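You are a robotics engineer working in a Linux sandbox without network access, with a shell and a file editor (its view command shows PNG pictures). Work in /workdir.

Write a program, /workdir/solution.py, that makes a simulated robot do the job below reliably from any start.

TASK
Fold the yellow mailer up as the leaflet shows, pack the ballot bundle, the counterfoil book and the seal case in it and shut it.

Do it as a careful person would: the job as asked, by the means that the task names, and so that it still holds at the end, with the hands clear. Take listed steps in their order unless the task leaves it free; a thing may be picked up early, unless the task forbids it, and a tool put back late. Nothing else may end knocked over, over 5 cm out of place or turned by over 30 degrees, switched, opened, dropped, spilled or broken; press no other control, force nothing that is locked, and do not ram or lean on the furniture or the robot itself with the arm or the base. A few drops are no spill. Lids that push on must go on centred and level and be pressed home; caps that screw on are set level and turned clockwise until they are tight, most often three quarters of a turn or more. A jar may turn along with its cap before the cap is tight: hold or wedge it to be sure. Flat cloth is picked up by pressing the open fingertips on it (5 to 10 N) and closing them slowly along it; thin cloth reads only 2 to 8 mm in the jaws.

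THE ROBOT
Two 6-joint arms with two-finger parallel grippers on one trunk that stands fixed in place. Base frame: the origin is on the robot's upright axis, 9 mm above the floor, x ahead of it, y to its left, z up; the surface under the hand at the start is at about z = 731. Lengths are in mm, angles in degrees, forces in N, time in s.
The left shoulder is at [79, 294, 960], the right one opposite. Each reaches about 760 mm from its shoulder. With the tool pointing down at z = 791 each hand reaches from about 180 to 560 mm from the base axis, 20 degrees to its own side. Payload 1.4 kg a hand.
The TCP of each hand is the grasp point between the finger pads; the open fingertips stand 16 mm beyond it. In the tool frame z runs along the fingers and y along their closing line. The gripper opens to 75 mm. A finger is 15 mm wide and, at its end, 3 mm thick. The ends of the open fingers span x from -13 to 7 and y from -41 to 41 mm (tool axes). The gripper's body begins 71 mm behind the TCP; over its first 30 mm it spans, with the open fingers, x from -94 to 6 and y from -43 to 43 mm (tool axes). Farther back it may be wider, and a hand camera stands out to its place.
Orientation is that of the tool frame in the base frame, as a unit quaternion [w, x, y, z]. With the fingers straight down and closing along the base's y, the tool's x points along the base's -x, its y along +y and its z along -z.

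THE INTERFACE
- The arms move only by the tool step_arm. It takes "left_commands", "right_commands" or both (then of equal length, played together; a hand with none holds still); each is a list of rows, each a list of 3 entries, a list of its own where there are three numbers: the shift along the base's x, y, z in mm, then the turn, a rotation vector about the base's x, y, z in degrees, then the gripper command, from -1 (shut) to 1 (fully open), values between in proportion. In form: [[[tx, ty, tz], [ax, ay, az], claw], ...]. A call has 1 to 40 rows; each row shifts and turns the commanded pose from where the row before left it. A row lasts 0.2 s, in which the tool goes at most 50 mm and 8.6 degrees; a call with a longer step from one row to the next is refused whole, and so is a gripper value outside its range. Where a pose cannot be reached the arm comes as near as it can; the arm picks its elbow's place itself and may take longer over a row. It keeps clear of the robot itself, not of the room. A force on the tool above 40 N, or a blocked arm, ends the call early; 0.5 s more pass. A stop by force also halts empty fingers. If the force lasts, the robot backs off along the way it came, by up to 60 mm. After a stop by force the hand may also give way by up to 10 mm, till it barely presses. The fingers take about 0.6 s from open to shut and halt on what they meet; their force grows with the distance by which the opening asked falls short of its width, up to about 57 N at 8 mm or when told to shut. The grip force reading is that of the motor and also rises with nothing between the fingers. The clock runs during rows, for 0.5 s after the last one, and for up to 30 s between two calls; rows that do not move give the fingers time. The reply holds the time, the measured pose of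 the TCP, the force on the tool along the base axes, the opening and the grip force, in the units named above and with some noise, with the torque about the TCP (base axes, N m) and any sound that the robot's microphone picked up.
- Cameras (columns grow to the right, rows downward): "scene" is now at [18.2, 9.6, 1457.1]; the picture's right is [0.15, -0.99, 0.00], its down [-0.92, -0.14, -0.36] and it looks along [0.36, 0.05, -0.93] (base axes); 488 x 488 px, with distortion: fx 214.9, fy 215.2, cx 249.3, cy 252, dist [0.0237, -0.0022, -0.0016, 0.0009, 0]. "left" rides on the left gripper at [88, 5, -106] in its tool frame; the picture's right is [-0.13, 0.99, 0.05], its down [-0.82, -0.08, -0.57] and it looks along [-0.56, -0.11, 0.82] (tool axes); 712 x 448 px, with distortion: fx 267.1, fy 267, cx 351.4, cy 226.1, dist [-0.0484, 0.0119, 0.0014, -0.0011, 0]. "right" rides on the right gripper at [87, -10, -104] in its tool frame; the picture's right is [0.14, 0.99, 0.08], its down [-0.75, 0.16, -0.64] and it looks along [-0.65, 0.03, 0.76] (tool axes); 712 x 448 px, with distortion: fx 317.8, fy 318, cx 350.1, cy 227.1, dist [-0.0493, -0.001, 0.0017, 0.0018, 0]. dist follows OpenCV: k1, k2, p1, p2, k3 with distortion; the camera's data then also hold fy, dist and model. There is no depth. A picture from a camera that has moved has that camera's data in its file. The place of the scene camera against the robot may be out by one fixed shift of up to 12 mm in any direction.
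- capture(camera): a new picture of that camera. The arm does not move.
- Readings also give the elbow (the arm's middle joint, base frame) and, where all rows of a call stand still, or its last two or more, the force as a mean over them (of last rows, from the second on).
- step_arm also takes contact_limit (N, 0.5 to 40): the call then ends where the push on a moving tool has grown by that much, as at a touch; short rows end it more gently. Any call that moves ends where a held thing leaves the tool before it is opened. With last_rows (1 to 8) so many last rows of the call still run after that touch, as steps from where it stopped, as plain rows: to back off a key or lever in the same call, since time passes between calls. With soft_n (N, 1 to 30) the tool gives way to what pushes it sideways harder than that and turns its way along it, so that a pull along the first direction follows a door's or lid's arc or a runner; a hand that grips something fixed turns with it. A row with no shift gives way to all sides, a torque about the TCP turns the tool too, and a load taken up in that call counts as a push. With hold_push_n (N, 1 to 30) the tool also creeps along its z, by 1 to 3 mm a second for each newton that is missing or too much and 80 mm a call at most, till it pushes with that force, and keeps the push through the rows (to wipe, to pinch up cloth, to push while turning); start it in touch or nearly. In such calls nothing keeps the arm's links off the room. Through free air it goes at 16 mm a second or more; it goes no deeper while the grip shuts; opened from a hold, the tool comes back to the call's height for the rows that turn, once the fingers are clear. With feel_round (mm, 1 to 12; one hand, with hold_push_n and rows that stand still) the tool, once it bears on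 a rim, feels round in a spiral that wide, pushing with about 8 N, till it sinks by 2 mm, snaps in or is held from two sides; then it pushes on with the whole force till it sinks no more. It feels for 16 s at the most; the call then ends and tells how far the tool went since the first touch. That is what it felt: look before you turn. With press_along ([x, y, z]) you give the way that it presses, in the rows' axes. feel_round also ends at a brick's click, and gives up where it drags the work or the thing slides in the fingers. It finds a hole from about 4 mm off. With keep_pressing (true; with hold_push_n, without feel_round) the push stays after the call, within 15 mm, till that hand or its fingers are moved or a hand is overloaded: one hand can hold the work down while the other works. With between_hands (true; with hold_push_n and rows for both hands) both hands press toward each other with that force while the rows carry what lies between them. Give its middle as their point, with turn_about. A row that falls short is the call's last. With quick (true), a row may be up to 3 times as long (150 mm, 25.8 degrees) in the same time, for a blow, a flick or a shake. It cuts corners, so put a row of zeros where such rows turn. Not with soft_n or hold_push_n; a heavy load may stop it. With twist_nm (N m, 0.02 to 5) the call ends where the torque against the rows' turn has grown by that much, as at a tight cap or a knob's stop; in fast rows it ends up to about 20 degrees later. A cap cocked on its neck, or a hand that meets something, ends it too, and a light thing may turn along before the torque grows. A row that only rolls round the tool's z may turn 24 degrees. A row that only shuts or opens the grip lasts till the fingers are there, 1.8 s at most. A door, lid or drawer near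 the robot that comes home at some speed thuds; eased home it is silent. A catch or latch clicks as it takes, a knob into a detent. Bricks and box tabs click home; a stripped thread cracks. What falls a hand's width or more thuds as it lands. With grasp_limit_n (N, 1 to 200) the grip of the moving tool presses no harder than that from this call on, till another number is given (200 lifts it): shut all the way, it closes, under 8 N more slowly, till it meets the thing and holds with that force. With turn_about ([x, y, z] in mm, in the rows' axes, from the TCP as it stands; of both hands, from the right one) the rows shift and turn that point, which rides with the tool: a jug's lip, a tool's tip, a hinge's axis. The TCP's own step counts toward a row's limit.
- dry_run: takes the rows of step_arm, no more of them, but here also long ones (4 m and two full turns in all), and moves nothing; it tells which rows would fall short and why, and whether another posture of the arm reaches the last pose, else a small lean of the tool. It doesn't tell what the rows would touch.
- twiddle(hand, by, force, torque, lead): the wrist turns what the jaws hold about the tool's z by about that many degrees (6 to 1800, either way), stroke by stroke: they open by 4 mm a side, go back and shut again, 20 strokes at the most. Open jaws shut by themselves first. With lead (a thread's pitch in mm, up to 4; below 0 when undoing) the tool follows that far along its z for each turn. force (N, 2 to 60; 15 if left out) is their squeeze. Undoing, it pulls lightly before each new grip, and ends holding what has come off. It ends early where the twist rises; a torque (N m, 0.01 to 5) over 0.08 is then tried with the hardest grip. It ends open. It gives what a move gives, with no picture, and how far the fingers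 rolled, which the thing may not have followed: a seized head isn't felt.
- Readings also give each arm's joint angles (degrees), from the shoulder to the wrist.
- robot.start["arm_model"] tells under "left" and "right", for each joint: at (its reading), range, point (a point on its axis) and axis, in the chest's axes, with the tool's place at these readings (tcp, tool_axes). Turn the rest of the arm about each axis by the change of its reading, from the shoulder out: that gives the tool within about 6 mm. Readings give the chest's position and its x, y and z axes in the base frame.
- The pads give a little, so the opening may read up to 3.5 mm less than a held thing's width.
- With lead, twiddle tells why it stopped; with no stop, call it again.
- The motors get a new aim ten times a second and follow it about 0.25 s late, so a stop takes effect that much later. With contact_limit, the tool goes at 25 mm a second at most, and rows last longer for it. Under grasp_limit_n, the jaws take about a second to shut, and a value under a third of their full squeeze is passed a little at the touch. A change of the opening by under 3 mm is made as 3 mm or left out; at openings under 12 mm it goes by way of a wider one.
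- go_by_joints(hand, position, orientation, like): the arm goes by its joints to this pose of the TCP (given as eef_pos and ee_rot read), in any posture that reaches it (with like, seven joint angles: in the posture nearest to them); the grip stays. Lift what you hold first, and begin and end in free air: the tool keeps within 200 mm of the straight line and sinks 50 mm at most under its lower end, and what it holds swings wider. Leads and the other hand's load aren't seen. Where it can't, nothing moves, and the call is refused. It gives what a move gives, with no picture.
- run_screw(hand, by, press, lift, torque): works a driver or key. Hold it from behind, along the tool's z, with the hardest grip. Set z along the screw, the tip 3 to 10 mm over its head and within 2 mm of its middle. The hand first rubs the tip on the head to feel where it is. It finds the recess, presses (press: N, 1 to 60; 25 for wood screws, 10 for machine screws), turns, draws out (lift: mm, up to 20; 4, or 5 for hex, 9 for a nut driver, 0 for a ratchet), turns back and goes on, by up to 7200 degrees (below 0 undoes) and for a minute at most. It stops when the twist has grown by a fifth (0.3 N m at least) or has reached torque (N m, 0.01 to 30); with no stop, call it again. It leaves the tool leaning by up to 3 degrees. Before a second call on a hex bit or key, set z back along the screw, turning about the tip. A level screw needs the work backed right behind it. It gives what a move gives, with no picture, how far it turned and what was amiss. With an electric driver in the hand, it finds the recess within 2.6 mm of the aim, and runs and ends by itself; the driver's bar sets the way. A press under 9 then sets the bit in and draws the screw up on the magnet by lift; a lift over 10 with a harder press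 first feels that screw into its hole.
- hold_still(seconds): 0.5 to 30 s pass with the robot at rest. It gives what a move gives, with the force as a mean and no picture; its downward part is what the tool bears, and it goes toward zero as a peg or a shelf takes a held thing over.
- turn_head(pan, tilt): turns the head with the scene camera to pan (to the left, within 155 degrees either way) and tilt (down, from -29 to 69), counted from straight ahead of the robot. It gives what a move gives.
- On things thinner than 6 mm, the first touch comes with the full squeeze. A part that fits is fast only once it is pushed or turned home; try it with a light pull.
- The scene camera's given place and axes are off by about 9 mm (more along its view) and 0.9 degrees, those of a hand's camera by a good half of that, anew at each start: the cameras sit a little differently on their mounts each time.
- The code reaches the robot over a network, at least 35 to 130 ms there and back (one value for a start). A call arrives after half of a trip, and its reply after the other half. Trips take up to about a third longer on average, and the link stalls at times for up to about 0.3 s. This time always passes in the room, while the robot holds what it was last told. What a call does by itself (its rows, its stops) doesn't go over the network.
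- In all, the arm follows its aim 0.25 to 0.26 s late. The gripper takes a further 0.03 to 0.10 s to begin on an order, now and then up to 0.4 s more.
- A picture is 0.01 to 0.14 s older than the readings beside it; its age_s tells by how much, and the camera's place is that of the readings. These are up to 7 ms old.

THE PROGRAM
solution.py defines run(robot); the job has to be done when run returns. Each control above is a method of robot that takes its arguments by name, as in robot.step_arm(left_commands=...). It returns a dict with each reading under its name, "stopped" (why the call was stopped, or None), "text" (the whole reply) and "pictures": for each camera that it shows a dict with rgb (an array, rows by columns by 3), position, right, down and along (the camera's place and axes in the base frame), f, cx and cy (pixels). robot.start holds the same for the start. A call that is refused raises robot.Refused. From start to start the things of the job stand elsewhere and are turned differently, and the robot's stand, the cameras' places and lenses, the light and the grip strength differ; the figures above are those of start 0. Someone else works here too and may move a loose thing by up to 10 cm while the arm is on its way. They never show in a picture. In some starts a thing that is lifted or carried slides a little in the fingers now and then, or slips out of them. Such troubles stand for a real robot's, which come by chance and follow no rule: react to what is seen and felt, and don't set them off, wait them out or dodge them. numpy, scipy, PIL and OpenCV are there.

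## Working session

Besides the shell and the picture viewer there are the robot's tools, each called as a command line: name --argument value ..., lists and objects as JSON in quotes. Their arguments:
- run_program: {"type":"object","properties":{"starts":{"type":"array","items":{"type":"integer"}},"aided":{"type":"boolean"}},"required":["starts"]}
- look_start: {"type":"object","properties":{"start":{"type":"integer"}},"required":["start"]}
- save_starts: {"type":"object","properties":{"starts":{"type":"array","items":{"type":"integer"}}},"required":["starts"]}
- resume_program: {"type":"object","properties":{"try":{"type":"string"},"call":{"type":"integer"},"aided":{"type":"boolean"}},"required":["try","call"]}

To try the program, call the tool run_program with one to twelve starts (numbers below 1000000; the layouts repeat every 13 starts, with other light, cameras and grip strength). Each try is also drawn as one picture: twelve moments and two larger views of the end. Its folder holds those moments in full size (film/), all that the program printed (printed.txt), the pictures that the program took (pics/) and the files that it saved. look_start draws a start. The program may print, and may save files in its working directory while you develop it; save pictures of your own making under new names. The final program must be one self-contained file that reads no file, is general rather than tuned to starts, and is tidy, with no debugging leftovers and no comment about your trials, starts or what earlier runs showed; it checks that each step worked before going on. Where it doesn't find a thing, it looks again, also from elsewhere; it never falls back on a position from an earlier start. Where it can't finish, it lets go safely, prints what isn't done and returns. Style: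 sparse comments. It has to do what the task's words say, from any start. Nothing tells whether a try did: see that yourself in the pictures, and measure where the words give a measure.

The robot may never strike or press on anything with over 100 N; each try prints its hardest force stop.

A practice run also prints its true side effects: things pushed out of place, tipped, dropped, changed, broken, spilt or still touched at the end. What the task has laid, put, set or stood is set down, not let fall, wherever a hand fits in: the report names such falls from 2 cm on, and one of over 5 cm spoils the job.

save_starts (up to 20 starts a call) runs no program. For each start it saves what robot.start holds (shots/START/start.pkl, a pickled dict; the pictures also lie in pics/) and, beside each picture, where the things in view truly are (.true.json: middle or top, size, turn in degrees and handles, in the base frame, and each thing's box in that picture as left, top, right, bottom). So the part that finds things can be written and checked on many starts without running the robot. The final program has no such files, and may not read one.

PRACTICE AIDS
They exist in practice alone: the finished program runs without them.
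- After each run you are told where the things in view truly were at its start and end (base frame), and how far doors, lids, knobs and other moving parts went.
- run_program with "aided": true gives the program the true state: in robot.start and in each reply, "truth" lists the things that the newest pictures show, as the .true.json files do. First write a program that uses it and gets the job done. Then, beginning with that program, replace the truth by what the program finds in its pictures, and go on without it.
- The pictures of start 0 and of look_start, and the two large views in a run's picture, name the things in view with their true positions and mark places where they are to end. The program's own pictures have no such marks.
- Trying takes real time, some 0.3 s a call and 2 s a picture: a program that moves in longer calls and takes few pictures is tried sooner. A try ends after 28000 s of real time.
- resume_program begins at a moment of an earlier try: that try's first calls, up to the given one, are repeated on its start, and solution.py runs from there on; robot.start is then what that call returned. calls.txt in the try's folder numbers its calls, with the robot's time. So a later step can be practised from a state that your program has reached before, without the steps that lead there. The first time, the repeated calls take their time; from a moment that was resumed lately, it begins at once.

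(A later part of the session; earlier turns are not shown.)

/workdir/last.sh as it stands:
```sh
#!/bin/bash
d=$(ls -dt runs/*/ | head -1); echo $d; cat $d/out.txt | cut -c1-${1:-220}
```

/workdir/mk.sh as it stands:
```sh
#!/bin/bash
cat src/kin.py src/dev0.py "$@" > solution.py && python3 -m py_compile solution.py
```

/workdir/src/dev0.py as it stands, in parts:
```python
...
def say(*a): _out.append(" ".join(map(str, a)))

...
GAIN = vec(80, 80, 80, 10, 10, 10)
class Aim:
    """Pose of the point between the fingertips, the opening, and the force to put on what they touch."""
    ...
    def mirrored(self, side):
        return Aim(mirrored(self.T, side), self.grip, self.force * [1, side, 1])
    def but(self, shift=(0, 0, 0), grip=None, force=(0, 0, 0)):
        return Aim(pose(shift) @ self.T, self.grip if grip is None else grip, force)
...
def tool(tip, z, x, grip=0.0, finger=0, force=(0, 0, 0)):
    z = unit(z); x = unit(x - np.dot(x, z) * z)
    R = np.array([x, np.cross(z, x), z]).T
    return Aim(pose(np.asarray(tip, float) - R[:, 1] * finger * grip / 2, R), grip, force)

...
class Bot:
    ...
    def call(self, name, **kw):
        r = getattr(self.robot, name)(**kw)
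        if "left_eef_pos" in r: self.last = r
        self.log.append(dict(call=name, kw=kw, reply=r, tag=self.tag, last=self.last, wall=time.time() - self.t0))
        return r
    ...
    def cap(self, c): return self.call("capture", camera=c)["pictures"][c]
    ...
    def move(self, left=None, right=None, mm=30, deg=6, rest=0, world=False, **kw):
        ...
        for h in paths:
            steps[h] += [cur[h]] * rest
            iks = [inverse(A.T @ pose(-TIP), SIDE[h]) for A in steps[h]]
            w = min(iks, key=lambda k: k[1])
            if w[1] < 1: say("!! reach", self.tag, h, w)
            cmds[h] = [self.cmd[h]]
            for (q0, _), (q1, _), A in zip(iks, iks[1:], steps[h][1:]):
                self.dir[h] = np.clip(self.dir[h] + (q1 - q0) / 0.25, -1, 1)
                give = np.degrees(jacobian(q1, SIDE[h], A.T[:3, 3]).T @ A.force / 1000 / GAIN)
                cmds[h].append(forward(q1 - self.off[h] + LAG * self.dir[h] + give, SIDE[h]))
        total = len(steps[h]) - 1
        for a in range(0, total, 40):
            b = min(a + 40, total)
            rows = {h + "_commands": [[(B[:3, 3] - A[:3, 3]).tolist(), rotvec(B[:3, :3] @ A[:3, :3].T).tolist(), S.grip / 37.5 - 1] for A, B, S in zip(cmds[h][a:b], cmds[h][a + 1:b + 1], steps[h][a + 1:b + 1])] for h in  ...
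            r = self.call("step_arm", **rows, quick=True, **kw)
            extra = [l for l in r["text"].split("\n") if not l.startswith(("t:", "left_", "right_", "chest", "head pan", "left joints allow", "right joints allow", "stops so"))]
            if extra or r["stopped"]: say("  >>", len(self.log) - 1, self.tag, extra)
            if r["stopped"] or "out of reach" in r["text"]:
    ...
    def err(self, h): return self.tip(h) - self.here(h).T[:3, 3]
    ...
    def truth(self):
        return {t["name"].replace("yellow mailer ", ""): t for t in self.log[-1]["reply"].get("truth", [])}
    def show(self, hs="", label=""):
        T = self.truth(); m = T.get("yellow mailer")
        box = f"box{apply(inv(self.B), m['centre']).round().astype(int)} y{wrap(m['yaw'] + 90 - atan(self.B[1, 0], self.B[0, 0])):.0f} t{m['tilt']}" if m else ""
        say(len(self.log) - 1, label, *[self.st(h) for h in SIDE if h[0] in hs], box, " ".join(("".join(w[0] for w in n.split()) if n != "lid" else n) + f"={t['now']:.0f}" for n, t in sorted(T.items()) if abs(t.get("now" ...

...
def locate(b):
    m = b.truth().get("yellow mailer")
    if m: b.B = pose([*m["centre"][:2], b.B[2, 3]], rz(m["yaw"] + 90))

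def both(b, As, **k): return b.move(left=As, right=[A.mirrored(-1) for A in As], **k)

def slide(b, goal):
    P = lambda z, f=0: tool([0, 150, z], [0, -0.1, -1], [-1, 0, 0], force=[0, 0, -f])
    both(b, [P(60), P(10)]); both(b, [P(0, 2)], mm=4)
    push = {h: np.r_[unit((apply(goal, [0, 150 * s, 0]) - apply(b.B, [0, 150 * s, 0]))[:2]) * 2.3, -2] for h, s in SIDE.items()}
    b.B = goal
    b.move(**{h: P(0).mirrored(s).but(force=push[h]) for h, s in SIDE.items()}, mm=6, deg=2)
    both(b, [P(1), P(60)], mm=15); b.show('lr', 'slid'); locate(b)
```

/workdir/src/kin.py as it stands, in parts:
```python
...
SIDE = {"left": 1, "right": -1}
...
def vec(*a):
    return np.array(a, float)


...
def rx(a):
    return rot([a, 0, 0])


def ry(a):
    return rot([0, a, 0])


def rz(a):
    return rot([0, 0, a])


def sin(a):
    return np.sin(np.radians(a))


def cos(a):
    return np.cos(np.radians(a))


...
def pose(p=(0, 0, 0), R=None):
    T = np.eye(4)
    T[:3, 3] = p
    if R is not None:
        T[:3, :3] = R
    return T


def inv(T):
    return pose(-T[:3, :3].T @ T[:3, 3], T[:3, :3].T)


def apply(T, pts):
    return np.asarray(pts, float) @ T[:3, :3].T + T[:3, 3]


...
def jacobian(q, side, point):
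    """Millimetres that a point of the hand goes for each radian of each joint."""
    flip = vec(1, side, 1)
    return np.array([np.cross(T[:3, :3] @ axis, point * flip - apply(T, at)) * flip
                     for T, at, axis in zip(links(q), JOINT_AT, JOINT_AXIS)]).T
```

```bash
cd /workdir; cat > exp/e9.py <<'EOF'
def main(b):
    b.B=pose([376.4,-17.4,732.7],rz(-7.6))
    slide(b,pose([385,0,732.7]))
    b.cap('scene')
    def ang(u):
        T=b.truth(); return [T.get(f"{h} {'front' if u<0 else 'back'} ear",{}).get('now',-99) for h in SIDE]
    for u,lean in ((-96,0),(96,.15)):
      for t,f,dn in((10,5,3),(10,3,3),(10,7,3),(2,5,3),(20,5,3),(30,5,3),(10,5,1),(-5,5,3)):
        Lf=lambda v,z,f=(0,0,0):tool([u,v,z],[lean,-sin(t),-cos(t)],[-1,0,0],20,1,f)
        both(b,[Lf(173,25),Lf(173,8)])
        if (t,f,dn)==(10,5,3): b.cap('left');b.cap('right')
        both(b,[Lf(173,-8)],mm=4)
        z0={h:-8+b.err(h)[2] for h in SIDE}
        def two(As,**k): b.move(**{h:[Aim(pose([0,0,z0[h]])@A.T,A.grip,A.force).mirrored(s) for A in As] for h,s in SIDE.items()},**k)
        two([Lf(173,0,[0,0,-dn]),Lf(167,0,[0,-dn-1,-dn]),Lf(167,0,[0,-f-dn/2,-dn])],mm=4)
        e=[b.err(h)[1:] for h in SIDE];F=[(b.B[:3,:3].T@b.last[h+'_ft_force']).round()[1:] for h in SIDE]
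        two([Lf(105+62*cos(a),62*sin(a),rx(a)@[0,-f,0]) for a in (0,12)],mm=3)
        a1=ang(u);e1=[b.err(h)[1:] for h in SIDE];F1=[(b.B[:3,:3].T@b.last[h+'_ft_force']).round()[1:] for h in SIDE]
        b.call('hold_still',seconds=2);a2=ang(u)
        two([Lf(166,12),Lf(175,14)],mm=6)
        say((u,t,f,dn),'z0',vec(*z0.values()),'e',*e,'F',*F,'| e',*e1,'F',*F1,a1,a2,ang(u));locate(b)
EOF
./mk.sh exp/e9.py; python3 fake.py
```

```text
time 162 calls 105
```

run_program --starts '[0]' --aided true

```text
start 0: the program ran to its end; ended at 178 s after 105 calls; force stops 0; side effects: none; picture: runs/022_start0/film.png
truly, at the start (base frame, mm): yellow mailer middle [376.0, -17.0, 733.0], turned -98.0 degrees; ballot bundle middle [529.0, 334.0, 739.0], turned 98.0 degrees; yellow mailer inside top [380.0, -18.0, 734.0], turned -98.0 degrees; counterfoil book middle [549.0, -268.0, 739.0], turned 46.0 degrees; seal case middle [283.0, 393.0, 739.0], turned 85.0 degrees; yellow mailer left inner wall middle [406.0, 205.0, 733.0], turned to 0.0 degrees (shut 90.0, open 0.0); yellow mailer left wall top middle [401.0, 166.0, 733.0], turned to 0.0 degrees (shut 90.0, open 0.0); yellow mailer left front ear middle [294.0, 130.0, 733.0], turned to -0.0 degrees (shut 90.0, open 0.0); yellow mailer left outer wall middle [396.0, 126.0, 733.0], turned to 0.0 degrees (shut 90.0, open 0.0); yellow mailer left back ear middle [495.0, 103.0, 733.0], turned to 0.0 degrees (shut 90.0, open 0.0); yellow mailer front wall middle [275.0, -4.0, 733.0], turned to 0.0 degrees (shut 90.0, open 0.0); yellow mailer right inner wall middle [347.0, -240.0, 733.0], turned to 0.0 degrees (shut 90.0, open 0.0); yellow mailer right wall top middle [352.0, -201.0,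 733.0], turned to 0.0 degrees (shut 90.0, open 0.0); yellow mailer back wall middle [479.0, -31.0, 733.0], turned to 0.0 degrees (shut 90.0, open 0.0); yellow mailer left lid wing middle [596.0, 79.0, 733.0], turned to 0.0 degrees (shut 90.0, open 0.0); yellow mailer right outer wall middle [357.0, -161.0, 733.0], turned to -0.0 degrees (shut 90.0, open 0.0)
truly, at the end (base frame, mm): yellow mailer middle [412.0, 17.0, 733.0], turned -92.0 degrees; ballot bundle middle [529.0, 334.0, 739.0], turned 98.0 degrees; yellow mailer inside top [416.0, 17.0, 734.0], turned -92.0 degrees; counterfoil book middle [549.0, -268.0, 739.0], turned 46.0 degrees; seal case middle [283.0, 393.0, 739.0], turned 85.0 degrees; yellow mailer left back ear middle [519.0, 147.0, 733.0], turned to -0.0 degrees (shut 90.0, open 0.0); yellow mailer right back ear middle [507.0, -122.0, 733.0], turned to -0.0 degrees (shut 90.0, open 0.0); yellow mailer right outer wall middle [405.0, -128.0, 733.0], turned to 0.0 degrees (shut 90.0, open 0.0); yellow mailer right wall top middle [403.0, -168.0, 733.0], turned to 0.0 degrees (shut 90.0, open 0.0); yellow mailer left outer wall middle [418.0, 162.0, 733.0], turned to 0.0 degrees (shut 90.0, open 0.0); yellow mailer left wall top middle [420.0, 202.0, 733.0], turned to 0.0 degrees (shut 90.0, open 0.0); yellow mailer right inner wall middle [402.0, -207.0, 733.0], turned to 0.0 degrees (shut 90.0, open 0.0); yellow mailer left lid wing middle [622.0, 132.0, 733.0], turned to 0.0 degrees (shut 90.0, open 0.0); yellow mailer left inner wall middle [421.0, 241.0, 733.0], turned to 0.0 degrees (shut 90.0, open 0.0); yellow mailer right lid wing middle [611.0, -117.0, 733.0], turned to 0.0 degrees (shut 90.0, open 0.0); yellow mailer back wall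 middle [515.0, 12.0, 733.0], turned to -0.0 degrees (shut 90.0, open 0.0)
truly, parts that move: yellow mailer left inner wall turns from 90 (shut) to 0 (open) degrees: 0 at the start, 0 to 0 on the way, 0 at the end; yellow mailer left wall top turns from 90 (shut) to 0 (open) degrees: 0 at the start, 0 to 0 on the way, 0 at the end; yellow mailer left front ear turns from 90 (shut) to 0 (open) degrees: -0 at the start, -0 to 11.9 on the way, 0 at the end; yellow mailer left outer wall turns from 90 (shut) to 0 (open) degrees: 0 at the start, 0 to 0 on the way, 0 at the end; yellow mailer left back ear turns from 90 (shut) to 0 (open) degrees: 0 at the start, 0 to 8.4 on the way, -0 at the end; yellow mailer front wall turns from 90 (shut) to 0 (open) degrees: 0 at the start, -0.1 to 0.1 on the way, 0 at the end; yellow mailer right inner wall turns from 90 (shut) to 0 (open) degrees: 0 at the start, 0 to 0 on the way, 0 at the end; yellow mailer right wall top turns from 90 (shut) to 0 (open) degrees: 0 at the start, 0 to 0 on the way, 0 at the end
```

```bash
cd /workdir; ./last.sh
```

```text
runs/022_start0/
4 slid l[  0.5 151.5  60.8] e[0.5 1.5 0.8] F[ 1 -1 -1] r[  -0.9 -147.8   61.3] e[-0.9  2.2  1.3] F[ 0  0 -1] box[ 0 -2  0] y-2 t0 
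(-96, 10, 5, 3) z0 [-3.9 -2.1] e [-2.   1.4] [4.8 1.2] F [7. 0.] [-7.  2.] | e [-2.3  0.3] [ 2.8 -0.1] F [ 5. -1.] [-5. -1.] [10.7, 10.0] [10.7, 10.0] [0.4, 0.5]
(-96, 10, 3, 3) z0 [-3.8 -2. ] e [-5.3  1.7] [-0.2  0.7] F [4. 1.] [-6.  4.] | e [-2.8  0.1] [-0.  -0.8] F [ 3. -2.] [-3. -1.] [7.7, 7.5] [7.7, 7.5] [0.5, 0.3]
(-96, 10, 7, 3) z0 [-3.8 -2.4] e [-10.    1.6] [-2.7  1.1] F [7. 0.] [-10.   4.] | e [-5.9  0.1] [-0.1 -0.8] F [ 7. -0.] [-6. -1.] [10.4, 9.5] [10.4, 9.5] [0.4, 0.3]
(-96, 2, 5, 3) z0 [-2.4 -0.7] e [-4.5  0.7] [2.8 0.8] F [8. 3.] [-7.  4.] | e [-23.6   3.5] [24.2  3.5] F [ 0. -0.] [-0. -2.] [1.2, 0.0] [1.2, 0.0] [1.2, 0.0]
(-96, 20, 5, 3) z0 [-3.4 -2.2] e [-4.4  1. ] [0.1 1.1] F [6. 2.] [-7.  2.] | e [-2.8  0.5] [ 0.  -0.9] F [ 6. -1.] [-5. -1.] [11.9, 9.1] [11.9, 9.1] [0.1, 0.5]
(-96, 30, 5, 3) z0 [-2.8 -2.2] e [-1.7  0.9] [0.7 1.1] F [6. 0.] [-8.  4.] | e [-12.1   4.6] [11.4  4.1] F [-1. -1.] [-1. -2.] [0.1, 0.3] [0.1, 0.3] [0.1, 0.3]
(-96, 10, 5, 1) z0 [-4.1 -2.6] e [-3.7  2.9] [2.  1.7] F [5. 0.] [-6. -0.] | e [-20.    4.6] [20.3  4. ] F [-1. -1.] [-0. -0.] [-0.0, 1.1] [-0.0, 1.1] [-0.0, 1.1]
(-96, -5, 5, 3) z0 [-0.   1.8] e [-32.7   0.9] [28.3  0.2] F [1. 1.] [-1.  3.] | e [-29.2   2. ] [30.4  1. ] F [ 1. -0.] [-0. -2.] [0.0, -0.0] [0.0, -0.0] [0.0, -0.0]
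(96, 10, 5, 3) z0 [-3.8 -3.3] e [-4.1  0.8] [0.7 0.9] F [6. 2.] [-7.  3.] | e [-1.8 -4.7] [-0.2 -5.8] F [ 5. -2.] [-4. -1.] [6.1, 4.4] [6.1, 4.4] [0.4, 0.7]
(96, 10, 3, 3) z0 [-4.3 -3.2] e [-0.2  0.9] [2.6 0.8] F [6. 3.] [-5.  1.] | e [ 0.4 -2.2] [ 0.  -4.4] F [ 3. -1.] [-3. -1.] [8.4, 6.3] [8.4, 6.3] [0.4, 0.6]
(96, 10, 7, 3) z0 [-4.1 -3.3] e [-5.2  1.3] [1.5 1.4] F [9. 2.] [-9.  3.] | e [-3.3 -5. ] [-0.2 -4.8] F [ 7. -0.] [-7. -1.] [5.7, 5.5] [5.7, 5.5] [0.5, 0.3]
(96, 2, 5, 3) z0 [-2.5 -1.9] e [-3.   0.9] [2.4 0.7] F [6. 2.] [-8.  3.] | e [-29.8  -0.3] [29.4  2.4] F [-1. -2.] [ 1. -1.] [0.0, -0.0] [0.0, -0.0] [0.0, -0.0]
(96, 20, 5, 3) z0 [-3.6 -3. ] e [-3.1  1.3] [0.5 1.1] F [7. 1.] [-8.  4.] | e [-0.6 -4.1] [-0.4 -3.2] F [ 6. -2.] [-4. -1.] [6.7, 6.9] [7.1, 6.9] [0.4, 0.2]
(96, 30, 5, 3) z0 [-3.5 -3.1] e [-0.3  1.1] [1.6 1.4] F [8. 2.] [-6.  2.] | e [ 0.5 -7. ] [-1.2 -4.9] F [5. 0.] [-5. -2.] [3.9, 5.2] [0.9, 0.5] [0.9, 0.5]
(96, 10, 5, 1) z0 [-4.1 -3.4] e [-0.6  2. ] [3.4 1.7] F [6. 0.] [-5.  0.] | e [ 0.1 -3.3] [ 1.9 -2.1] F [ 5. -2.] [-5. -0.] [8.0, 7.7] [8.0, 7.7] [-0.0, 0.3]
(96, -5, 5, 3) z0 [-0.2  0.9] e [-38.    0.1] [36.6  0.5] F [1. 2.] [-1.  2.] | e [-34.3  -3. ] [34.9  0.1] F [-0. -1.] [-0. -1.] [-0.0, -0.0] [-0.0, -0.0] [-0.0, -0.0]
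wall 180
```

```bash
cd /workdir; python3 - <<'EOF'
s=open('src/dev0.py').read()
s=s.replace("""                give = np.degrees(jacobian(q1, SIDE[h], A.T[:3, 3]).T @ A.force / 1000 / GAIN)
""","""                J = jacobian(q1, SIDE[h], A.T[:3, 3])
                give = J.T @ A.force / 1000 / GAIN
                give = np.degrees(give) / max(1, np.linalg.norm(J @ give) / 42)
""")
open('src/dev0.py','w').write(s)
EOF
cat > exp/e8.py <<'EOF'
def main(b):
    b.B=pose([376.4,-17.4,732.7],rz(-7.6))
    slide(b,pose([405,0,732.7]))
    b.cap('scene')
    u=96
    Lf=lambda v,z,t=15,f=(0,0,0):tool([u,v,z],[0.2,-sin(t),-cos(t)],[-1,0,0],20,1,f)
    arc=lambda a,r=48:Lf(105+r*cos(a)+2*sin(a),r*sin(a)-3*cos(a),45-max(0,a-45)*.06)
    both(b,[Lf(173,50),Lf(173,8)])
    both(b,[Lf(173,-8)],mm=4)
    z0={h:-8+b.err(h)[2] for h in SIDE}
    def two(As,**k): b.move(**{h:[Aim(pose([0,0,z0[h]])@A.T,A.grip,A.force).mirrored(s) for A in As] for h,s in SIDE.items()},**k)
    two([Lf(173,0,15,[0,0,-3]),Lf(167,0,15,[0,-4,-3]),Lf(167,0,15,[0,-7,-3])],mm=4)
    for aa in((0,12),(20,30,40)):
        two([Lf(105+62*cos(a),62*sin(a),15,rx(a)@[0,-5,0.5]) for a in aa],mm=3); b.show('lr')
    two([Lf(165,45),Lf(176,20,45),Lf(176,3,45)],mm=8); b.show('lr');locate(b)
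    prev=3
    for top,hold,fl,fr in ((90,0,0,0),(90,20,0,0),(130,0,0,0),(130,20,0,0),(155,0,0,0),(155,20,0,0),(175,0,2,15),(175,5,2,15),(175,20,2,15),(175,20,15,20)):
        both(b,[arc(a) for a in np.linspace(prev,top,8)],mm=8)
        if fl: b.move(left=Lf(62,7,37,[0,0,-fl]),right=Lf(62,7,37,[0,0,-fr]).mirrored(-1),mm=5)
        b.show('lr',(top,hold))
        if hold: b.call('hold_still',seconds=hold)
        prev=15
        both(b,[arc(a,52) for a in np.linspace(top,prev,6)],mm=15); b.show('','back')
    both(b,[Lf(178,20),Lf(178,100)]);locate(b)
    H=lambda z,f=0,u=10,v=15,g=0:tool([u,v,z],[0.15,0.8,-1],[-0.3,-1,0],force=[-g,0,-f])
    Lf=lambda u,z,f=(0,0,0),t=15,v=25,g=16:tool([u,v,z],[sin(t),-0.05,-cos(t)],[0,1,0],g,-1,f)
    b.move(left=Lf(-146,100),right=[H(100),H(10)]);b.move(right=H(2,15),mm=5)
    b.move(left=Lf(-146,10));b.move(left=Lf(-146,-8),mm=4); b.show('lr')
    z0=-8+b.err('left')[2]
    b.move(left=[Lf(-146,z0,[0,0,-3]),Lf(-139,z0,[4,0,-3]),Lf(-139,z0,[7,0,-3])],mm=4); b.show('lr')
    for aa in((0,5),(10,),(20,),(30,),(40,)):
        b.move(left=[Lf(-66.5-72*cos(a),72*sin(a)+z0,ry(a)@[7,0,min(a/8,2)]) for a in aa],mm=3); b.show('l')
    b.move(left=[Lf(-135,48),Lf(-148,20,t=25),Lf(-148,3,t=25,g=0)],mm=6); b.show('l')
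    b.cap('left');b.cap('right')
    b.move(left=[Lf(-135,20,t=20,g=0),Lf(-110,45,t=10,v=45,g=0),Lf(-72,55,v=70,g=0,t=5)],mm=5); b.show('l')
    b.move(right=[H(2,0),H(15),H(15,0,25,-100),H(2,12,25,-100)],mm=10); b.show('lr')
    arc=lambda a,r=55:Lf(-66.5-r*cos(a)-4.5*sin(a),r*sin(a)-1.5*cos(a)+z0+1.5,t=0,v=70,g=0)
    K=lambda u,z:Lf(u,z,v=70,g=0)
    def free(label):
        b.move(left=[arc(a) for a in np.linspace(top,90,4)]+[K(-100,40),K(-148,15)],mm=12); b.show('',label)
    for top,hold in((90,0),(120,0),(145,0),(170,0),(170,20)):
        b.move(left=[K(-143,15),K(-125,35),K(-100,50)]+[arc(a) for a in np.linspace(90,top,5)],mm=8); b.show('l',(top,hold))
        if hold: b.call('hold_still',seconds=hold)
        free('rest')
    b.cap('left');b.cap('scene'); b.show()
EOF
./mk.sh exp/e8.py; python3 fake.py
```

```text
call 29 {'hands': 6}
call 33 {'hands': 6}
call 37 {'hands': 6}
call 41 {'hands': 6}
call 43 {'hands': 0}
call 44 {'right table': -1}
call 45 {'hands': -3}
call 46 {'hands': -2}
call 47 {'hands': -3}
call 48 {'hands': -1}
call 49 {'hands': -3}
call 50 {'hands': 0}
call 51 {'hands': 2}
call 52 {'hands': -1}
call 53 {'left plate': -5, 'hands': 0}
call 56 {'left plate': 6, 'hands': -3}
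call 57 {'right table': -1, 'hands': -3}
call 59 {'left plate': 6}
call 61 {'left plate': 6}
call 63 {'left plate': 6}
call 65 {'left plate': 6}
call 68 {'left plate': 6}

time 307 calls 70
```

run_program --starts '[0]' --aided true

```text
start 0: the program ran to its end; ended at 239 s after 56 calls; force stops 0; side effects: returns is still touched; picture: runs/023_start0/film.png
truly, at the start (base frame, mm): yellow mailer middle [376.0, -17.0, 733.0], turned -98.0 degrees; ballot bundle middle [529.0, 334.0, 739.0], turned 98.0 degrees; yellow mailer inside top [380.0, -18.0, 734.0], turned -98.0 degrees; counterfoil book middle [549.0, -268.0, 739.0], turned 46.0 degrees; seal case middle [283.0, 393.0, 739.0], turned 85.0 degrees; yellow mailer left inner wall middle [406.0, 205.0, 733.0], turned to 0.0 degrees (shut 90.0, open 0.0); yellow mailer left wall top middle [401.0, 166.0, 733.0], turned to 0.0 degrees (shut 90.0, open 0.0); yellow mailer left front ear middle [294.0, 130.0, 733.0], turned to -0.0 degrees (shut 90.0, open 0.0); yellow mailer left outer wall middle [396.0, 126.0, 733.0], turned to 0.0 degrees (shut 90.0, open 0.0); yellow mailer left back ear middle [495.0, 103.0, 733.0], turned to 0.0 degrees (shut 90.0, open 0.0); yellow mailer front wall middle [275.0, -4.0, 733.0], turned to 0.0 degrees (shut 90.0, open 0.0); yellow mailer right inner wall middle [347.0, -240.0, 733.0], turned to 0.0 degrees (shut 90.0, open 0.0); yellow mailer right wall top middle [352.0, -201.0, 733.0], turned to 0.0 degrees (shut 90.0, open 0.0); yellow mailer back wall middle [479.0, -31.0, 733.0], turned to 0.0 degrees (shut 90.0, open 0.0); yellow mailer left lid wing middle [596.0, 79.0, 733.0], turned to 0.0 degrees (shut 90.0, open 0.0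); yellow mailer right outer wall middle [357.0, -161.0, 733.0], turned to -0.0 degrees (shut 90.0, open 0.0)
truly, at the end (base frame, mm): yellow mailer middle [410.0, -6.0, 733.0], turned -93.0 degrees; ballot bundle middle [529.0, 334.0, 739.0], turned 98.0 degrees; yellow mailer inside top [414.0, -7.0, 734.0], turned -93.0 degrees; counterfoil book middle [549.0, -268.0, 739.0], turned 46.0 degrees; seal case middle [283.0, 393.0, 739.0], turned 85.0 degrees; yellow mailer front wall middle [308.0, -1.0, 733.0], turned to 0.7 degrees (shut 90.0, open 0.0); yellow mailer back wall middle [513.0, -12.0, 733.0], turned to -0.0 degrees (shut 90.0, open 0.0); yellow mailer left front ear middle [316.0, 134.0, 733.0], turned to 0.1 degrees (shut 90.0, open 0.0); yellow mailer left back ear middle [517.0, 86.0, 762.0], turned to 103.8 degrees (shut 90.0, open 0.0); yellow mailer right back ear middle [506.0, -113.0, 763.0], turned to 97.3 degrees (shut 90.0, open 0.0); yellow mailer right outer wall middle [402.0, -151.0, 733.0], turned to 0.0 degrees (shut 90.0, open 0.0); yellow mailer left outer wall middle [418.0, 138.0, 733.0], turned to -0.0 degrees (shut 90.0, open 0.0); yellow mailer right front ear middle [301.0, -136.0, 733.0], turned to 0.5 degrees (shut 90.0, open 0.0); yellow mailer right wall top middle [400.0, -191.0, 733.0], turned to 0.0 degrees (shut 90.0, open 0.0); yellow mailer left wall top middle [420.0, 178.0, 733.0], turned to 0.0 degrees (shut 90.0, open 0.0); yellow mailer lid middle [614.0, -18.0, 733.0], turned to 0.0 degrees (shut 90.0, open 0.0)
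truly, parts that move: yellow mailer left inner wall turns from 90 (shut) to 0 (open) degrees: 0 at the start, 0 to 0 on the way, -0 at the end; yellow mailer left wall top turns from 90 (shut) to 0 (open) degrees: 0 at the start, 0 to 0 on the way, 0 at the end; yellow mailer left front ear turns from 90 (shut) to 0 (open) degrees: -0 at the start, -0 to 0.1 on the way, 0.1 at the end; yellow mailer left outer wall turns from 90 (shut) to 0 (open) degrees: 0 at the start, 0 to 0 on the way, -0 at the end; yellow mailer left back ear turns from 90 (shut) to 0 (open) degrees: 0 at the start, 0 to 172 on the way, 103.8 at the end; yellow mailer front wall turns from 90 (shut) to 0 (open) degrees: 0 at the start, 0 to 0.7 on the way, 0.7 at the end; yellow mailer right inner wall turns from 90 (shut) to 0 (open) degrees: 0 at the start, 0 to 0 on the way, 0 at the end; yellow mailer right wall top turns from 90 (shut) to 0 (open) degrees: 0 at the start, 0 to 0.1 on the way, 0 at the end
```

```bash
cd /workdir; ./last.sh
```

```text
runs/023_start0/
4 slid l[  0.3 152.4  60.6] e[0.3 2.4 0.6] F[ 0 -1 -2] r[  -0.  -148.5   60.2] e[-0.   1.5  0.2] F[-1  0 -1] box[-5 -2  0] y-3 t0 
9  l[ 96.6 155.2  10.5] e[ 0.6 -0.8 -1.5] F[ 1  5 -1] r[  96.9 -155.2   11.5] e[ 0.9  0.8 -1.4] F[ 1 -5 -1] box[3 1 0] y1 t0 lbe=9 rbe=8
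10  l[ 95.3 146.7  33.7] e[-0.7  3.8 -5.3] F[1 4 0] r[  92.6 -148.5   32.4] e[-3.4 -5.6 -7.5] F[ 0 -4  0] box[0 1 0] y0 t0 lbe=32 rbe=29
11  l[ 94.4 169.3   5.3] e[-1.6  0.4 -1.3] F[-1 -1  1] r[  88.5 -167.9    4.3] e[-7.5  1.  -3.2] F[ 0 -1  0] box[0 1 0] y0 t0 lbe=10 rbe=9
12 (90, 0) l[ 95.7 105.9  49.3] e[-0.3  6.3 -5.4] F[-2  2 -1] r[  95.6 -105.6   48.8] e[-0.4 -6.  -5.9] F[ 0 -1 -1] box[ 0 -1  6] y0 t2 lbe=75 rbe=86
13 back box[-1  1  0] y0 t0 lbe=36 rbe=34
14 (90, 20) l[ 93.1 104.   49.3] e[-2.9  4.4 -5.4] F[ 0  1 -1] r[  96.2 -104.8   50.4] e[ 0.2 -5.2 -4.3] F[ 0 -1 -2] box[-2 -4  0] y1 t0 lbe=79 rbe=91
16 back box[0 1 0] y1 t0 lbe=36 rbe=37
17 (130, 0) l[96.9 71.  45.2] e[0.9 3.  0.1] F[-3  1  0] r[ 96.7 -71.   43.5] e[ 0.7 -3.  -1.6] F[-1 -1  1] box[ 0 -2  0] y1 t0 lbe=123 rbe=130
18 back box[0 0 0] y1 t0 lbe=38 rbe=38
19 (130, 20) l[95.6 69.3 45. ] e[-0.4  1.3 -0.1] F[0 1 0] r[ 96.4 -69.4  43.5] e[ 0.4 -1.3 -1.6] F[-2 -1  1] box[ 0 -1  0] y1 t0 lbe=127 rbe=129
21 back box[0 0 0] y1 t0 lbe=40 rbe=39
22 (155, 0) l[96.9 56.  30.4] e[0.9 1.5 1.2] F[-2  1  1] r[ 95.6 -56.4  28.7] e[-0.4 -1.9 -0.5] F[-3 -2  2] box[0 0 0] y1 t0 lbe=151 rbe=152
23 back box[0 0 0] y1 t0 lbe=40 rbe=38
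24 (155, 20) l[97.7 55.1 32.2] e[1.7 0.6 3. ] F[-1  1  1] r[ 95.4 -57.1  28.8] e[-0.6 -2.6 -0.4] F[-2 -2  1] box[0 0 0] y1 t0 lbe=150 rbe=151
26 back box[  0 -15   0] y0 t0 lbe=61 rbe=85
28 (175, 0) l[98.1 54.  13.9] e[ 2.1 -0.   0.8] F[ 2 -1  1] r[ 97.  -55.3  13.1] e[ 1.  -1.3  0. ] F[0 0 7] box[  2 -10   0] y0 t0 lbe=169 rbe=172
29 back box[  1 -10   0] y0 t0 lbe=99 rbe=85
31 (175, 5) l[97.  53.3 12.5] e[ 1.  -0.7 -0.5] F[ 0 -1  1] r[ 96.7 -55.   12.7] e[ 0.7 -1.  -0.3] F[1 0 8] box[ 2 -9  0] y0 t0 lbe=172 rbe=172
33 back box[ 1 -8  0] y0 t0 lbe=104 rbe=96
35 (175, 20) l[96.7 53.  12.5] e[ 0.7 -1.  -0.6] F[-1 -2  2] r[ 96.9 -55.8  12.4] e[ 0.9 -1.8 -0.6] F[ 1 -1  8] box[ 2 -7  0] y1 t0 lbe=172 rbe=172
37 back box[ 1 -7  0] y0 t0 lbe=104 rbe=99
39 (175, 20) l[96.2 52.  11.3] e[ 0.2 -2.  -1.8] F[ 0 -1  6] r[ 98.1 -54.9  12.5] e[ 2.1 -0.9 -0.5] F[1 0 8] box[ 2 -6  0] y1 t0 lbe=172 rbe=172
41 back box[ 1 -6  0] y1 t0 lbe=104 rbe=97
46  l[-141.4   26.3    0.8] e[-3.2  1.3  6.7] F[-2  1  8] r[ 5.9 13.1  3.8] e[-4.1 -1.9  1.8] F[-3 -2 12] box[0 0 0] y0 t0 lbe=104 rbe=97
47  l[-128.1   25.9    1.5] e[3.2 0.9 0.7] F[-7  2  5] r[ 7.  13.5  4. ] e[-3.  -1.5  2. ] F[-3 -2 11] box[1 0 0] y-1 t0 lbe=104 rbe=97
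48  l[-102.2   16.8   18.7] e[28.3 -8.2 11.6] F[ 0 -1 -2] box[9 1 0] y-1 t0 fw=1 lbe=104 rbe=97
49  l[-95.1  13.3  26.5] e[ 34.6 -11.7  13.2] F[-2 -1  0] box[9 1 0] y-1 t0 fw=1 lbe=104 rbe=97
50  l[-95.1  13.3  26.5] e[ 31.4 -11.7   1.1] F[ 1  0 -2] box[9 1 0] y-1 t0 fw=1 lbe=104 rbe=97
51  l[-95.1  13.3  26.5] e[ 26.1 -11.7 -10.3] F[ 0  0 -1] box[9 1 0] y-1 t0 fw=1 lbe=104 rbe=97
52  l[-95.1  13.3  26.5] e[ 18.9 -11.7 -20.6] F[0 1 0] box[9 1 0] y-1 t0 fw=1 lbe=104 rbe=97
  >> 53  ["left hand out of reach, approached as far as the arm can: row 9 (row 9: the arm would meet the robot's body; short by 6.0 mm and 2.0 degrees)"]
56 HALT l[-146.8   21.8    3.2] e[0. 0. 0.] F[-1 -1  4] r[12.1 13.8  4.4] e[ 2.1 -1.2  2.4] F[ 0 -2 10] box[9 1 0] y-1 t0 fw=1 lbe=104 rbe=97
wall 247
```

```bash
cd /workdir; python3 - <<'EOF'
import pickle,numpy as np
np.set_printoptions(precision=1,suppress=True)
L=pickle.load(open('runs/023_start0/log.pkl','rb'))
for i in range(46,54):
    e=L[i];r=e['reply'];print(i,r['t'],len(e['kw']['left_commands']),e['cmd']['left'][:3,3],r['left_eef_pos'],r['left_ft_force'],r['left_ft_torque'],r['right_ft_force'],r['right_eef_pos'],r['left_joint angles'])
print(L[51]['reply']['text'][-300:])
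EOF
python3 sheet.py 023 3 .6 50
```

```text
46 226.8 5 [255.2  29.1 737.3] [255.0, 25.1, 750.1] [-1.5, 1.4, 7.6] [0.05, 0.15, -0.01] [-2.7, -2.1, 12.2] [401.0, 0.6, 754.8] [63.5, 34.4, 0.0, 118.7, 17.9, 100.3, -30.5]
47 228.6 6 [297.7  15.6 755.4] [268.2, 24.2, 750.7] [-7.1, 2.0, 4.7] [0.0, 0.16, 0.04] [-2.6, -2.4, 11.2] [402.0, 0.9, 755.0] [62.0, 35.0, 0.0, 117.5, 17.6, 100.8, -31.9]
48 230.2 5 [305.5   7.9 778.4] [292.7, 14.8, 767.3] [-0.4, -0.7, -1.6] [0.01, 0.06, 0.04] [-1.2, -3.0, 11.2] [406.9, 1.0, 755.4] [60.7, 33.5, 0.0, 116.3, 15.7, 104.0, -33.1]
49 231.3 3 [306.2   8.1 784.7] [299.3, 11.3, 774.8] [-1.6, -0.9, -0.3] [-0.02, 0.03, 0.03] [-0.9, -2.8, 10.6] [406.9, 1.0, 755.4] [60.6, 32.6, 0.0, 116.1, 15.2, 105.0, -33.6]
50 232.9 5 [309.4   8.7 796.2] [299.3, 11.3, 774.8] [0.6, -0.4, -1.8] [-0.02, 0.0, -0.01] [-1.4, -2.4, 11.9] [406.9, 1.0, 755.4] [60.6, 32.6, 0.0, 116.1, 15.2, 105.0, -33.6]
51 234.6 5 [311.9  10.2 804.3] [299.3, 11.3, 774.8] [0.3, -0.5, -0.8] [-0.04, 0.03, 0.01] [-2.2, -1.5, 11.0] [406.9, 1.0, 755.4] [60.6, 32.6, 0.0, 116.1, 15.2, 105.0, -33.6]
52 236.1 5 [314.9  12.  810.7] [299.3, 11.3, 774.8] [0.4, 0.7, -0.5] [0.0, 0.01, 0.02] [-0.7, -1.7, 10.0] [406.9, 1.0, 755.4] [60.6, 32.6, 0.0, 116.1, 15.2, 105.0, -33.6]
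53 238.5 13 [247.2  21.1 751. ] [247.2, 21.1, 751.0] [-0.6, -1.1, 3.6] [0.05, 0.06, 0.0] [-0.4, -2.1, 10.1] [406.9, 1.0, 755.4] [69.0, 33.6, 0.0, 123.2, 10.7, 109.8, -26.3]
 43.8
right_joint angles: [33.9, 41.2, 0.0, 110.6, -4.5, 62.8, -30.5]
right_elbow: [221.0, -191.9, 1158.9]
left joints allow a turn about the tool's z of: [80.0, 0.0]
chest position: [-0.1, 0.0, 960.0]
chest axes: [[1.0, 0.0, 0.0001], [0.0, 1.0, 0.0], [-0.0001, 0.0, 1.0]]
head pan, tilt: [8.5, 68.8]
runs/023_start0 (269, 1281, 3)
```

View /workdir/tmp/a.png

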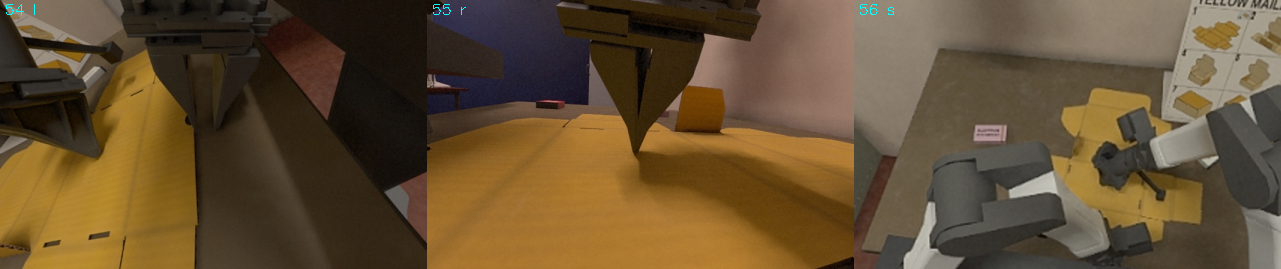

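```bash
cd /workdir; python3 - <<'EOF'
import json,glob
exec(open('src/kin.py').read())
np.set_printoptions(precision=0,suppress=True)
H={}
for f in glob.glob('shots/*/pics/*.true.json'):
    J=json.load(open(f)); J=J if isinstance(J,list) else J.get('things',J)
    m=[t for t in J if t['name']=='yellow mailer']
    if not m: continue
    B=pose(m[0]['centre'],rz(m[0]['yaw']+90))
    for t in J:
        H.setdefault(t['name'],[]).append((apply(inv(B),t['handles']) if 'handles' in t else None,t.get('shut_open'),[k for k in t]))
for k,v in H.items(): print(k,len(v),None if v[0][0] is None else np.median([a[0] for a in v],0),v[0][1])
EOF
ls runs/002_start0/pics | head -30
```

```text
yellow mailer 99 None None
ballot bundle 99 None None
yellow mailer inside 99 None None
counterfoil book 99 None None
seal case 99 None None
yellow mailer front wall 90 None [90.0, 0.0]
yellow mailer right front ear 78 [[ -98. -159.    0.]] [90.0, 0.0]
yellow mailer left inner wall 57 [[  1. 253.   0.]] [90.0, 0.0]
yellow mailer left wall top 66 None [90.0, 0.0]
yellow mailer left front ear 75 [[-98. 160.   0.]] [90.0, 0.0]
yellow mailer left outer wall 75 None [90.0, 0.0]
yellow mailer right outer wall 90 None [90.0, 0.0]
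yellow mailer right wall top 87 None [90.0, 0.0]
yellow mailer right inner wall 84 [[  -1. -252.    0.]] [90.0, 0.0]
yellow mailer left back ear 66 [[ 98. 159.   0.]] [90.0, 0.0]
yellow mailer back wall 75 None [90.0, 0.0]
yellow mailer lid 42 None [90.0, 0.0]
yellow mailer right lid wing 42 [[ 218. -154.    0.]] [90.0, 0.0]
yellow mailer tuck flap 42 [[327.  -2.   0.]] [90.0, 0.0]
yellow mailer right back ear 75 [[  97. -160.    0.]] [90.0, 0.0]
yellow mailer left lid wing 33 [[219. 152.   0.]] [90.0, 0.0]
000_left.json
000_left.png
000_right.json
000_right.png
000_scene.json
000_scene.png
002_right.json
002_right.png
004_right.json
004_right.png
006_left.json
006_left.png
010_scene.json
010_scene.png
```

```bash
cd /workdir; cat >> src/dev0.py <<'EOF'

def stages(b, todo):
    import glob
    first = 0
    if b.robot.start["t"] > 0:
        for f in sorted(glob.glob("/workdir/runs/*/marks.pkl"))[::-1]:
            hit = [m for m in pickle.load(open(f, "rb")) if abs(m["t"] - b.robot.start["t"]) < 0.3]
            if hit: break
        m = hit[0]; first = m["next"]
        b.cmd, b.dir, b.B = m["cmd"], m["dir"], m["B"]; b.aim = {h: Aim(*a) for h, a in m["aim"].items()}
        b.log += [b.log[0]] * m["call"]
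    marks = []
    for i, f in list(enumerate(todo))[first:]:
        say("--", i); f()
        b.call("hold_still", seconds=0.5)
        marks.append(dict(t=b.last["t"], next=i + 1, cmd=dict(b.cmd), dir=dict(b.dir), B=b.B, aim={h: (a.T, a.grip, a.force) for h, a in b.aim.items()}, call=len(b.log) - 1))
        if "FAKE" not in globals(): pickle.dump(marks, open("marks.pkl", "wb"))
        b.show("", f"== mark t={b.last['t']:.0f}")

def go(b, hs, As, **k):
    As = As if isinstance(As, list) else [As]
    return b.move(**{h: [A.mirrored(s) for A in As] for h, s in SIDE.items() if h[0] in hs}, **k)

def peel(b, hs, u, hinge, length, top, lean, push):
    """Lift a flat flap by its edge."""
    at = lambda v, z, f=(0, 0, 0): tool([u, v, z], [lean, -sin(15), -cos(15)], [-1, 0, 0], 20, 1, f)
    e = hinge + length
    go(b, hs, [at(e + 6, 60), at(e + 6, 8)]); go(b, hs, at(e + 6, -8), mm=4)
    z0 = {h: -8 + b.err(h)[2] for h in SIDE if h[0] in hs}
    path = [at(e + 6, 0, [0, 0, -3]), at(e, 0, [0, -4, -3]), at(e, 0, [0, -push - 2, -3])]
    path += [at(hinge + length * cos(a), length * sin(a), rx(a) @ [0, -push, min(a / 20, 1)]) for a in np.linspace(0, top, 5)]
    b.move(**{h: [A.but([0, 0, z0[h]], force=A.force).mirrored(SIDE[h]) for A in path] for h in z0}, mm=4); b.show(hs, "peeled")
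    go(b, hs, [at(hinge + length * cos(top), length * sin(top)), at(e + 10, length * sin(top))], mm=8)
EOF
cat > exp/f1.py <<'EOF'
def ears(b,k):
    u=96*k; lean=0.2*(k>0); locate(b)
    peel(b,'lr',u,105,62,38,lean,5); locate(b); b.show()
    Lf=lambda v,z,t=45,f=(0,0,0):tool([u,v,z],[lean,-sin(t),-cos(t)],[-1,0,0],20,1,f)
    arc=lambda a,r=48:Lf(105+r*cos(a)+2*sin(a),r*sin(a)-3*cos(a),45-max(0,a-45)*.06)
    go(b,'lr',[Lf(176,20),Lf(174,4),Lf(158,4)]+[arc(a) for a in np.linspace(20,160,8)]+[Lf(60,10,37,[0,0,-3])],mm=8,rest=10); b.show('lr')
    go(b,'lr',[Lf(60,10,37),arc(140,60),arc(110,75),Lf(140,85)],mm=15)

def cam(k,w,press=0,grip=68):
    t=45+17*min(w,50)/50
    R=tool([0,0,0],[0,-sin(t),-cos(t)],[0,1,0]).T[:3,:3]@rx(-12)
    p=vec(k*(66.5+68.5*cos(w)-32*sin(w)),100,68.5*sin(w)+32*cos(w))
    mid=p-vec(k*grip/2/cos(12),0,0)
    return Aim(pose(mid+22*R[:,2]-5*R[:,0],R),grip)
def pushed(k,w,rad=4):
    a=w+25
    return cam(k,w).but(force=-rad*vec(k*cos(a),0,sin(a))+1.5*vec(-k*sin(a),0,cos(a)))
def anchor(b,h):
    H=lambda z,f=0:tool([0,25,z],[0.1,-0.45,-1],[-0.3,1,0],force=[0,0,-f])
    go(b,h,[H(100).but([0,60,0]),H(90),H(10)]);go(b,h,H(1,15),mm=5)
    return [H(1),H(90),H(110).but([0,90,0])]
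def wall(b,h,k,w0):
    out=vec(k*cos(w0),0,sin(w0))*14
    A=cam(k,w0).but(out)
    go(b,h,[A.but([0,50,70]),A.but([0,50,15]),A]); b.show(h)
    go(b,h,[cam(k,w0),pushed(k,w0)],mm=5); b.show(h)
    ws=np.linspace(w0,90,7)[1:]
    for i in (0,2,4): go(b,h,[pushed(k,w) for w in ws[i:i+2]],mm=5); b.show(h,ws[i+1])
def front(b):
    locate(b); back=anchor(b,'l'); wall(b,'r',-1,0); b.cap('left'); b.cap('right')
    go(b,'r',[cam(-1,90),cam(-1,90).but([0,0,35])],mm=8); go(b,'l',back)
def backwall(b):
    locate(b); back=anchor(b,'r'); wall(b,'l',1,0); b.cap('left'); b.cap('right'); go(b,'r',back)
def hold(b):
    locate(b); wall(b,'r',-1,35)
    go(b,'r',cam(-1,90).but(force=[0,0,-9]),mm=5); b.show('r')
    go(b,'l',[cam(1,90),cam(1,90).but([-10,10,25]),cam(1,90).but([-20,80,40])],mm=10); b.cap('left'); b.cap('right');b.cap('scene')
def side(b,h):
    locate(b)
    go(b,h,tool([-10,230,110],[.3,-.3,-1],[-1,0,0],20))
    peel(b,h,0,108.3,150.4,25,0,3.5); locate(b); b.show()
def roll(b,h):
    P=lambda v,z,t,g,fi,lean=25:tool([0,v,z],ry(-lean)@[0,0,-1]@rx(t),[-1,0,0],g,fi)
    H=[n for n in SIDE if n[0]==h][0]
    go(b,h,[P(272,40,45,0,-1,0),P(270,8,50,0,-1,0),P(240,12,50,0,-1,0)],mm=12); b.show(h)
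    for A in (P(205,50,55,20,-1,5),P(165,72,55,45,-1,15),P(147,42,55,45,1,20),P(130,52,55,45,1),P(111,55,50,45,1)):
        go(b,h,A,mm=8); b.show(h)
    b.cap(H)
    for A in (P(111,55,25,48,1),P(111,52,0,50,1),P(111,35,0,42,1),P(111,25,0,26,1),P(110,22,0,0,0).but([0,-5,0])):
        go(b,h,A,mm=5,deg=4,rest=2); b.show(h,b.last[H+'_opening'])
    b.cap(H)
def main(b):
    b.B=pose([376.4,-17.4,732.7],rz(-7.6))
    stages(b,[lambda:(slide(b,pose([385,0,732.7])),b.cap('scene')),lambda:ears(b,-1),lambda:ears(b,1),lambda:front(b),lambda:backwall(b),lambda:hold(b),lambda:side(b,'l'),lambda:roll(b,'l')])
EOF
./mk.sh exp/f1.py; python3 fake.py; python3 - <<'EOF'
exec(open('solution.py').read())
print(cam(1,90).T*10, ry(-25)@[0,0,-1]@rx(50))
EOF
```

```text
call 29 {'right table': 8}
call 32 {'right table': 11}
call 35 {'hands': 4}
call 50 {'right table': 8}
call 51 {'right table': 3}

time 148 calls 76
[[  0.    9.8   2.1  43.1]
 [  4.7   1.8  -8.6 786.5]
 [ -8.8   1.   -4.6 628.1]
 [  0.    0.    0.   10. ]] [ 0.4 -0.7 -0.6]
```

run_program --starts '[0]' --aided true

```text
start 0: the program ran to its end; ended at 159 s after 76 calls; force stops 0; side effects: none; picture: runs/024_start0/film.png
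truly, at the start (base frame, mm): yellow mailer middle [376.0, -17.0, 733.0], turned -98.0 degrees; ballot bundle middle [529.0, 334.0, 739.0], turned 98.0 degrees; yellow mailer inside top [380.0, -18.0, 734.0], turned -98.0 degrees; counterfoil book middle [549.0, -268.0, 739.0], turned 46.0 degrees; seal case middle [283.0, 393.0, 739.0], turned 85.0 degrees; yellow mailer left inner wall middle [406.0, 205.0, 733.0], turned to 0.0 degrees (shut 90.0, open 0.0); yellow mailer left wall top middle [401.0, 166.0, 733.0], turned to 0.0 degrees (shut 90.0, open 0.0); yellow mailer left front ear middle [294.0, 130.0, 733.0], turned to -0.0 degrees (shut 90.0, open 0.0); yellow mailer left outer wall middle [396.0, 126.0, 733.0], turned to 0.0 degrees (shut 90.0, open 0.0); yellow mailer left back ear middle [495.0, 103.0, 733.0], turned to 0.0 degrees (shut 90.0, open 0.0); yellow mailer front wall middle [275.0, -4.0, 733.0], turned to 0.0 degrees (shut 90.0, open 0.0); yellow mailer right inner wall middle [347.0, -240.0, 733.0], turned to 0.0 degrees (shut 90.0, open 0.0); yellow mailer right wall top middle [352.0, -201.0, 733.0], turned to 0.0 degrees (shut 90.0, open 0.0); yellow mailer back wall middle [479.0, -31.0, 733.0], turned to 0.0 degrees (shut 90.0, open 0.0); yellow mailer left lid wing middle [596.0, 79.0, 733.0], turned to 0.0 degrees (shut 90.0, open 0.0); yellow mailer right outer wall middle [357.0, -161.0, 733.0], turned to -0.0 degrees (shut 90.0, open 0.0)
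truly, at the end (base frame, mm): yellow mailer middle [392.0, -5.0, 733.0], turned -91.0 degrees; ballot bundle middle [529.0, 334.0, 739.0], turned 98.0 degrees; yellow mailer inside top [396.0, -5.0, 734.0], turned -91.0 degrees; counterfoil book middle [549.0, -268.0, 739.0], turned 46.0 degrees; seal case middle [283.0, 393.0, 739.0], turned 85.0 degrees; yellow mailer left outer wall middle [395.0, 140.0, 733.0], turned to 0.0 degrees (shut 90.0, open 0.0); yellow mailer right outer wall middle [388.0, -149.0, 733.0], turned to 0.0 degrees (shut 90.0, open 0.0); yellow mailer left wall top middle [396.0, 180.0, 733.0], turned to -0.0 degrees (shut 90.0, open 0.0); yellow mailer right front ear middle [287.0, -137.0, 733.0], turned to 0.3 degrees (shut 90.0, open 0.0); yellow mailer left front ear middle [293.0, 133.0, 733.0], turned to 0.1 degrees (shut 90.0, open 0.0); yellow mailer right wall top middle [387.0, -189.0, 733.0], turned to 0.0 degrees (shut 90.0, open 0.0); yellow mailer left back ear middle [496.0, 94.0, 763.0], turned to 98.1 degrees (shut 90.0, open 0.0); yellow mailer front wall middle [289.0, -2.0, 733.0], turned to 0.0 degrees (shut 90.0, open 0.0); yellow mailer left inner wall middle [397.0, 220.0, 733.0], turned to -0.0 degrees (shut 90.0, open 0.0); yellow mailer right back ear middle [491.0, -108.0, 763.0], turned to 97.6 degrees (shut 90.0, open 0.0); yellow mailer right inner wall middle [387.0, -229.0, 733.0], turned to 0.0 degrees (shut 90.0, open 0.0)
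truly, parts that move: yellow mailer left inner wall turns from 90 (shut) to 0 (open) degrees: 0 at the start, 0 to 0 on the way, -0 at the end; yellow mailer left wall top turns from 90 (shut) to 0 (open) degrees: 0 at the start, 0 to 0 on the way, -0 at the end; yellow mailer left front ear turns from 90 (shut) to 0 (open) degrees: -0 at the start, -0 to 0.1 on the way, 0.1 at the end; yellow mailer left outer wall turns from 90 (shut) to 0 (open) degrees: 0 at the start, 0 to 0 on the way, 0 at the end; yellow mailer left back ear turns from 90 (shut) to 0 (open) degrees: 0 at the start, 0 to 172 on the way, 98.1 at the end; yellow mailer front wall turns from 90 (shut) to 0 (open) degrees: 0 at the start, 0 to 0 on the way, 0 at the end; yellow mailer right inner wall turns from 90 (shut) to 0 (open) degrees: 0 at the start, 0 to 0 on the way, 0 at the end; yellow mailer right wall top turns from 90 (shut) to 0 (open) degrees: 0 at the start, 0 to 0 on the way, 0 at the end
```

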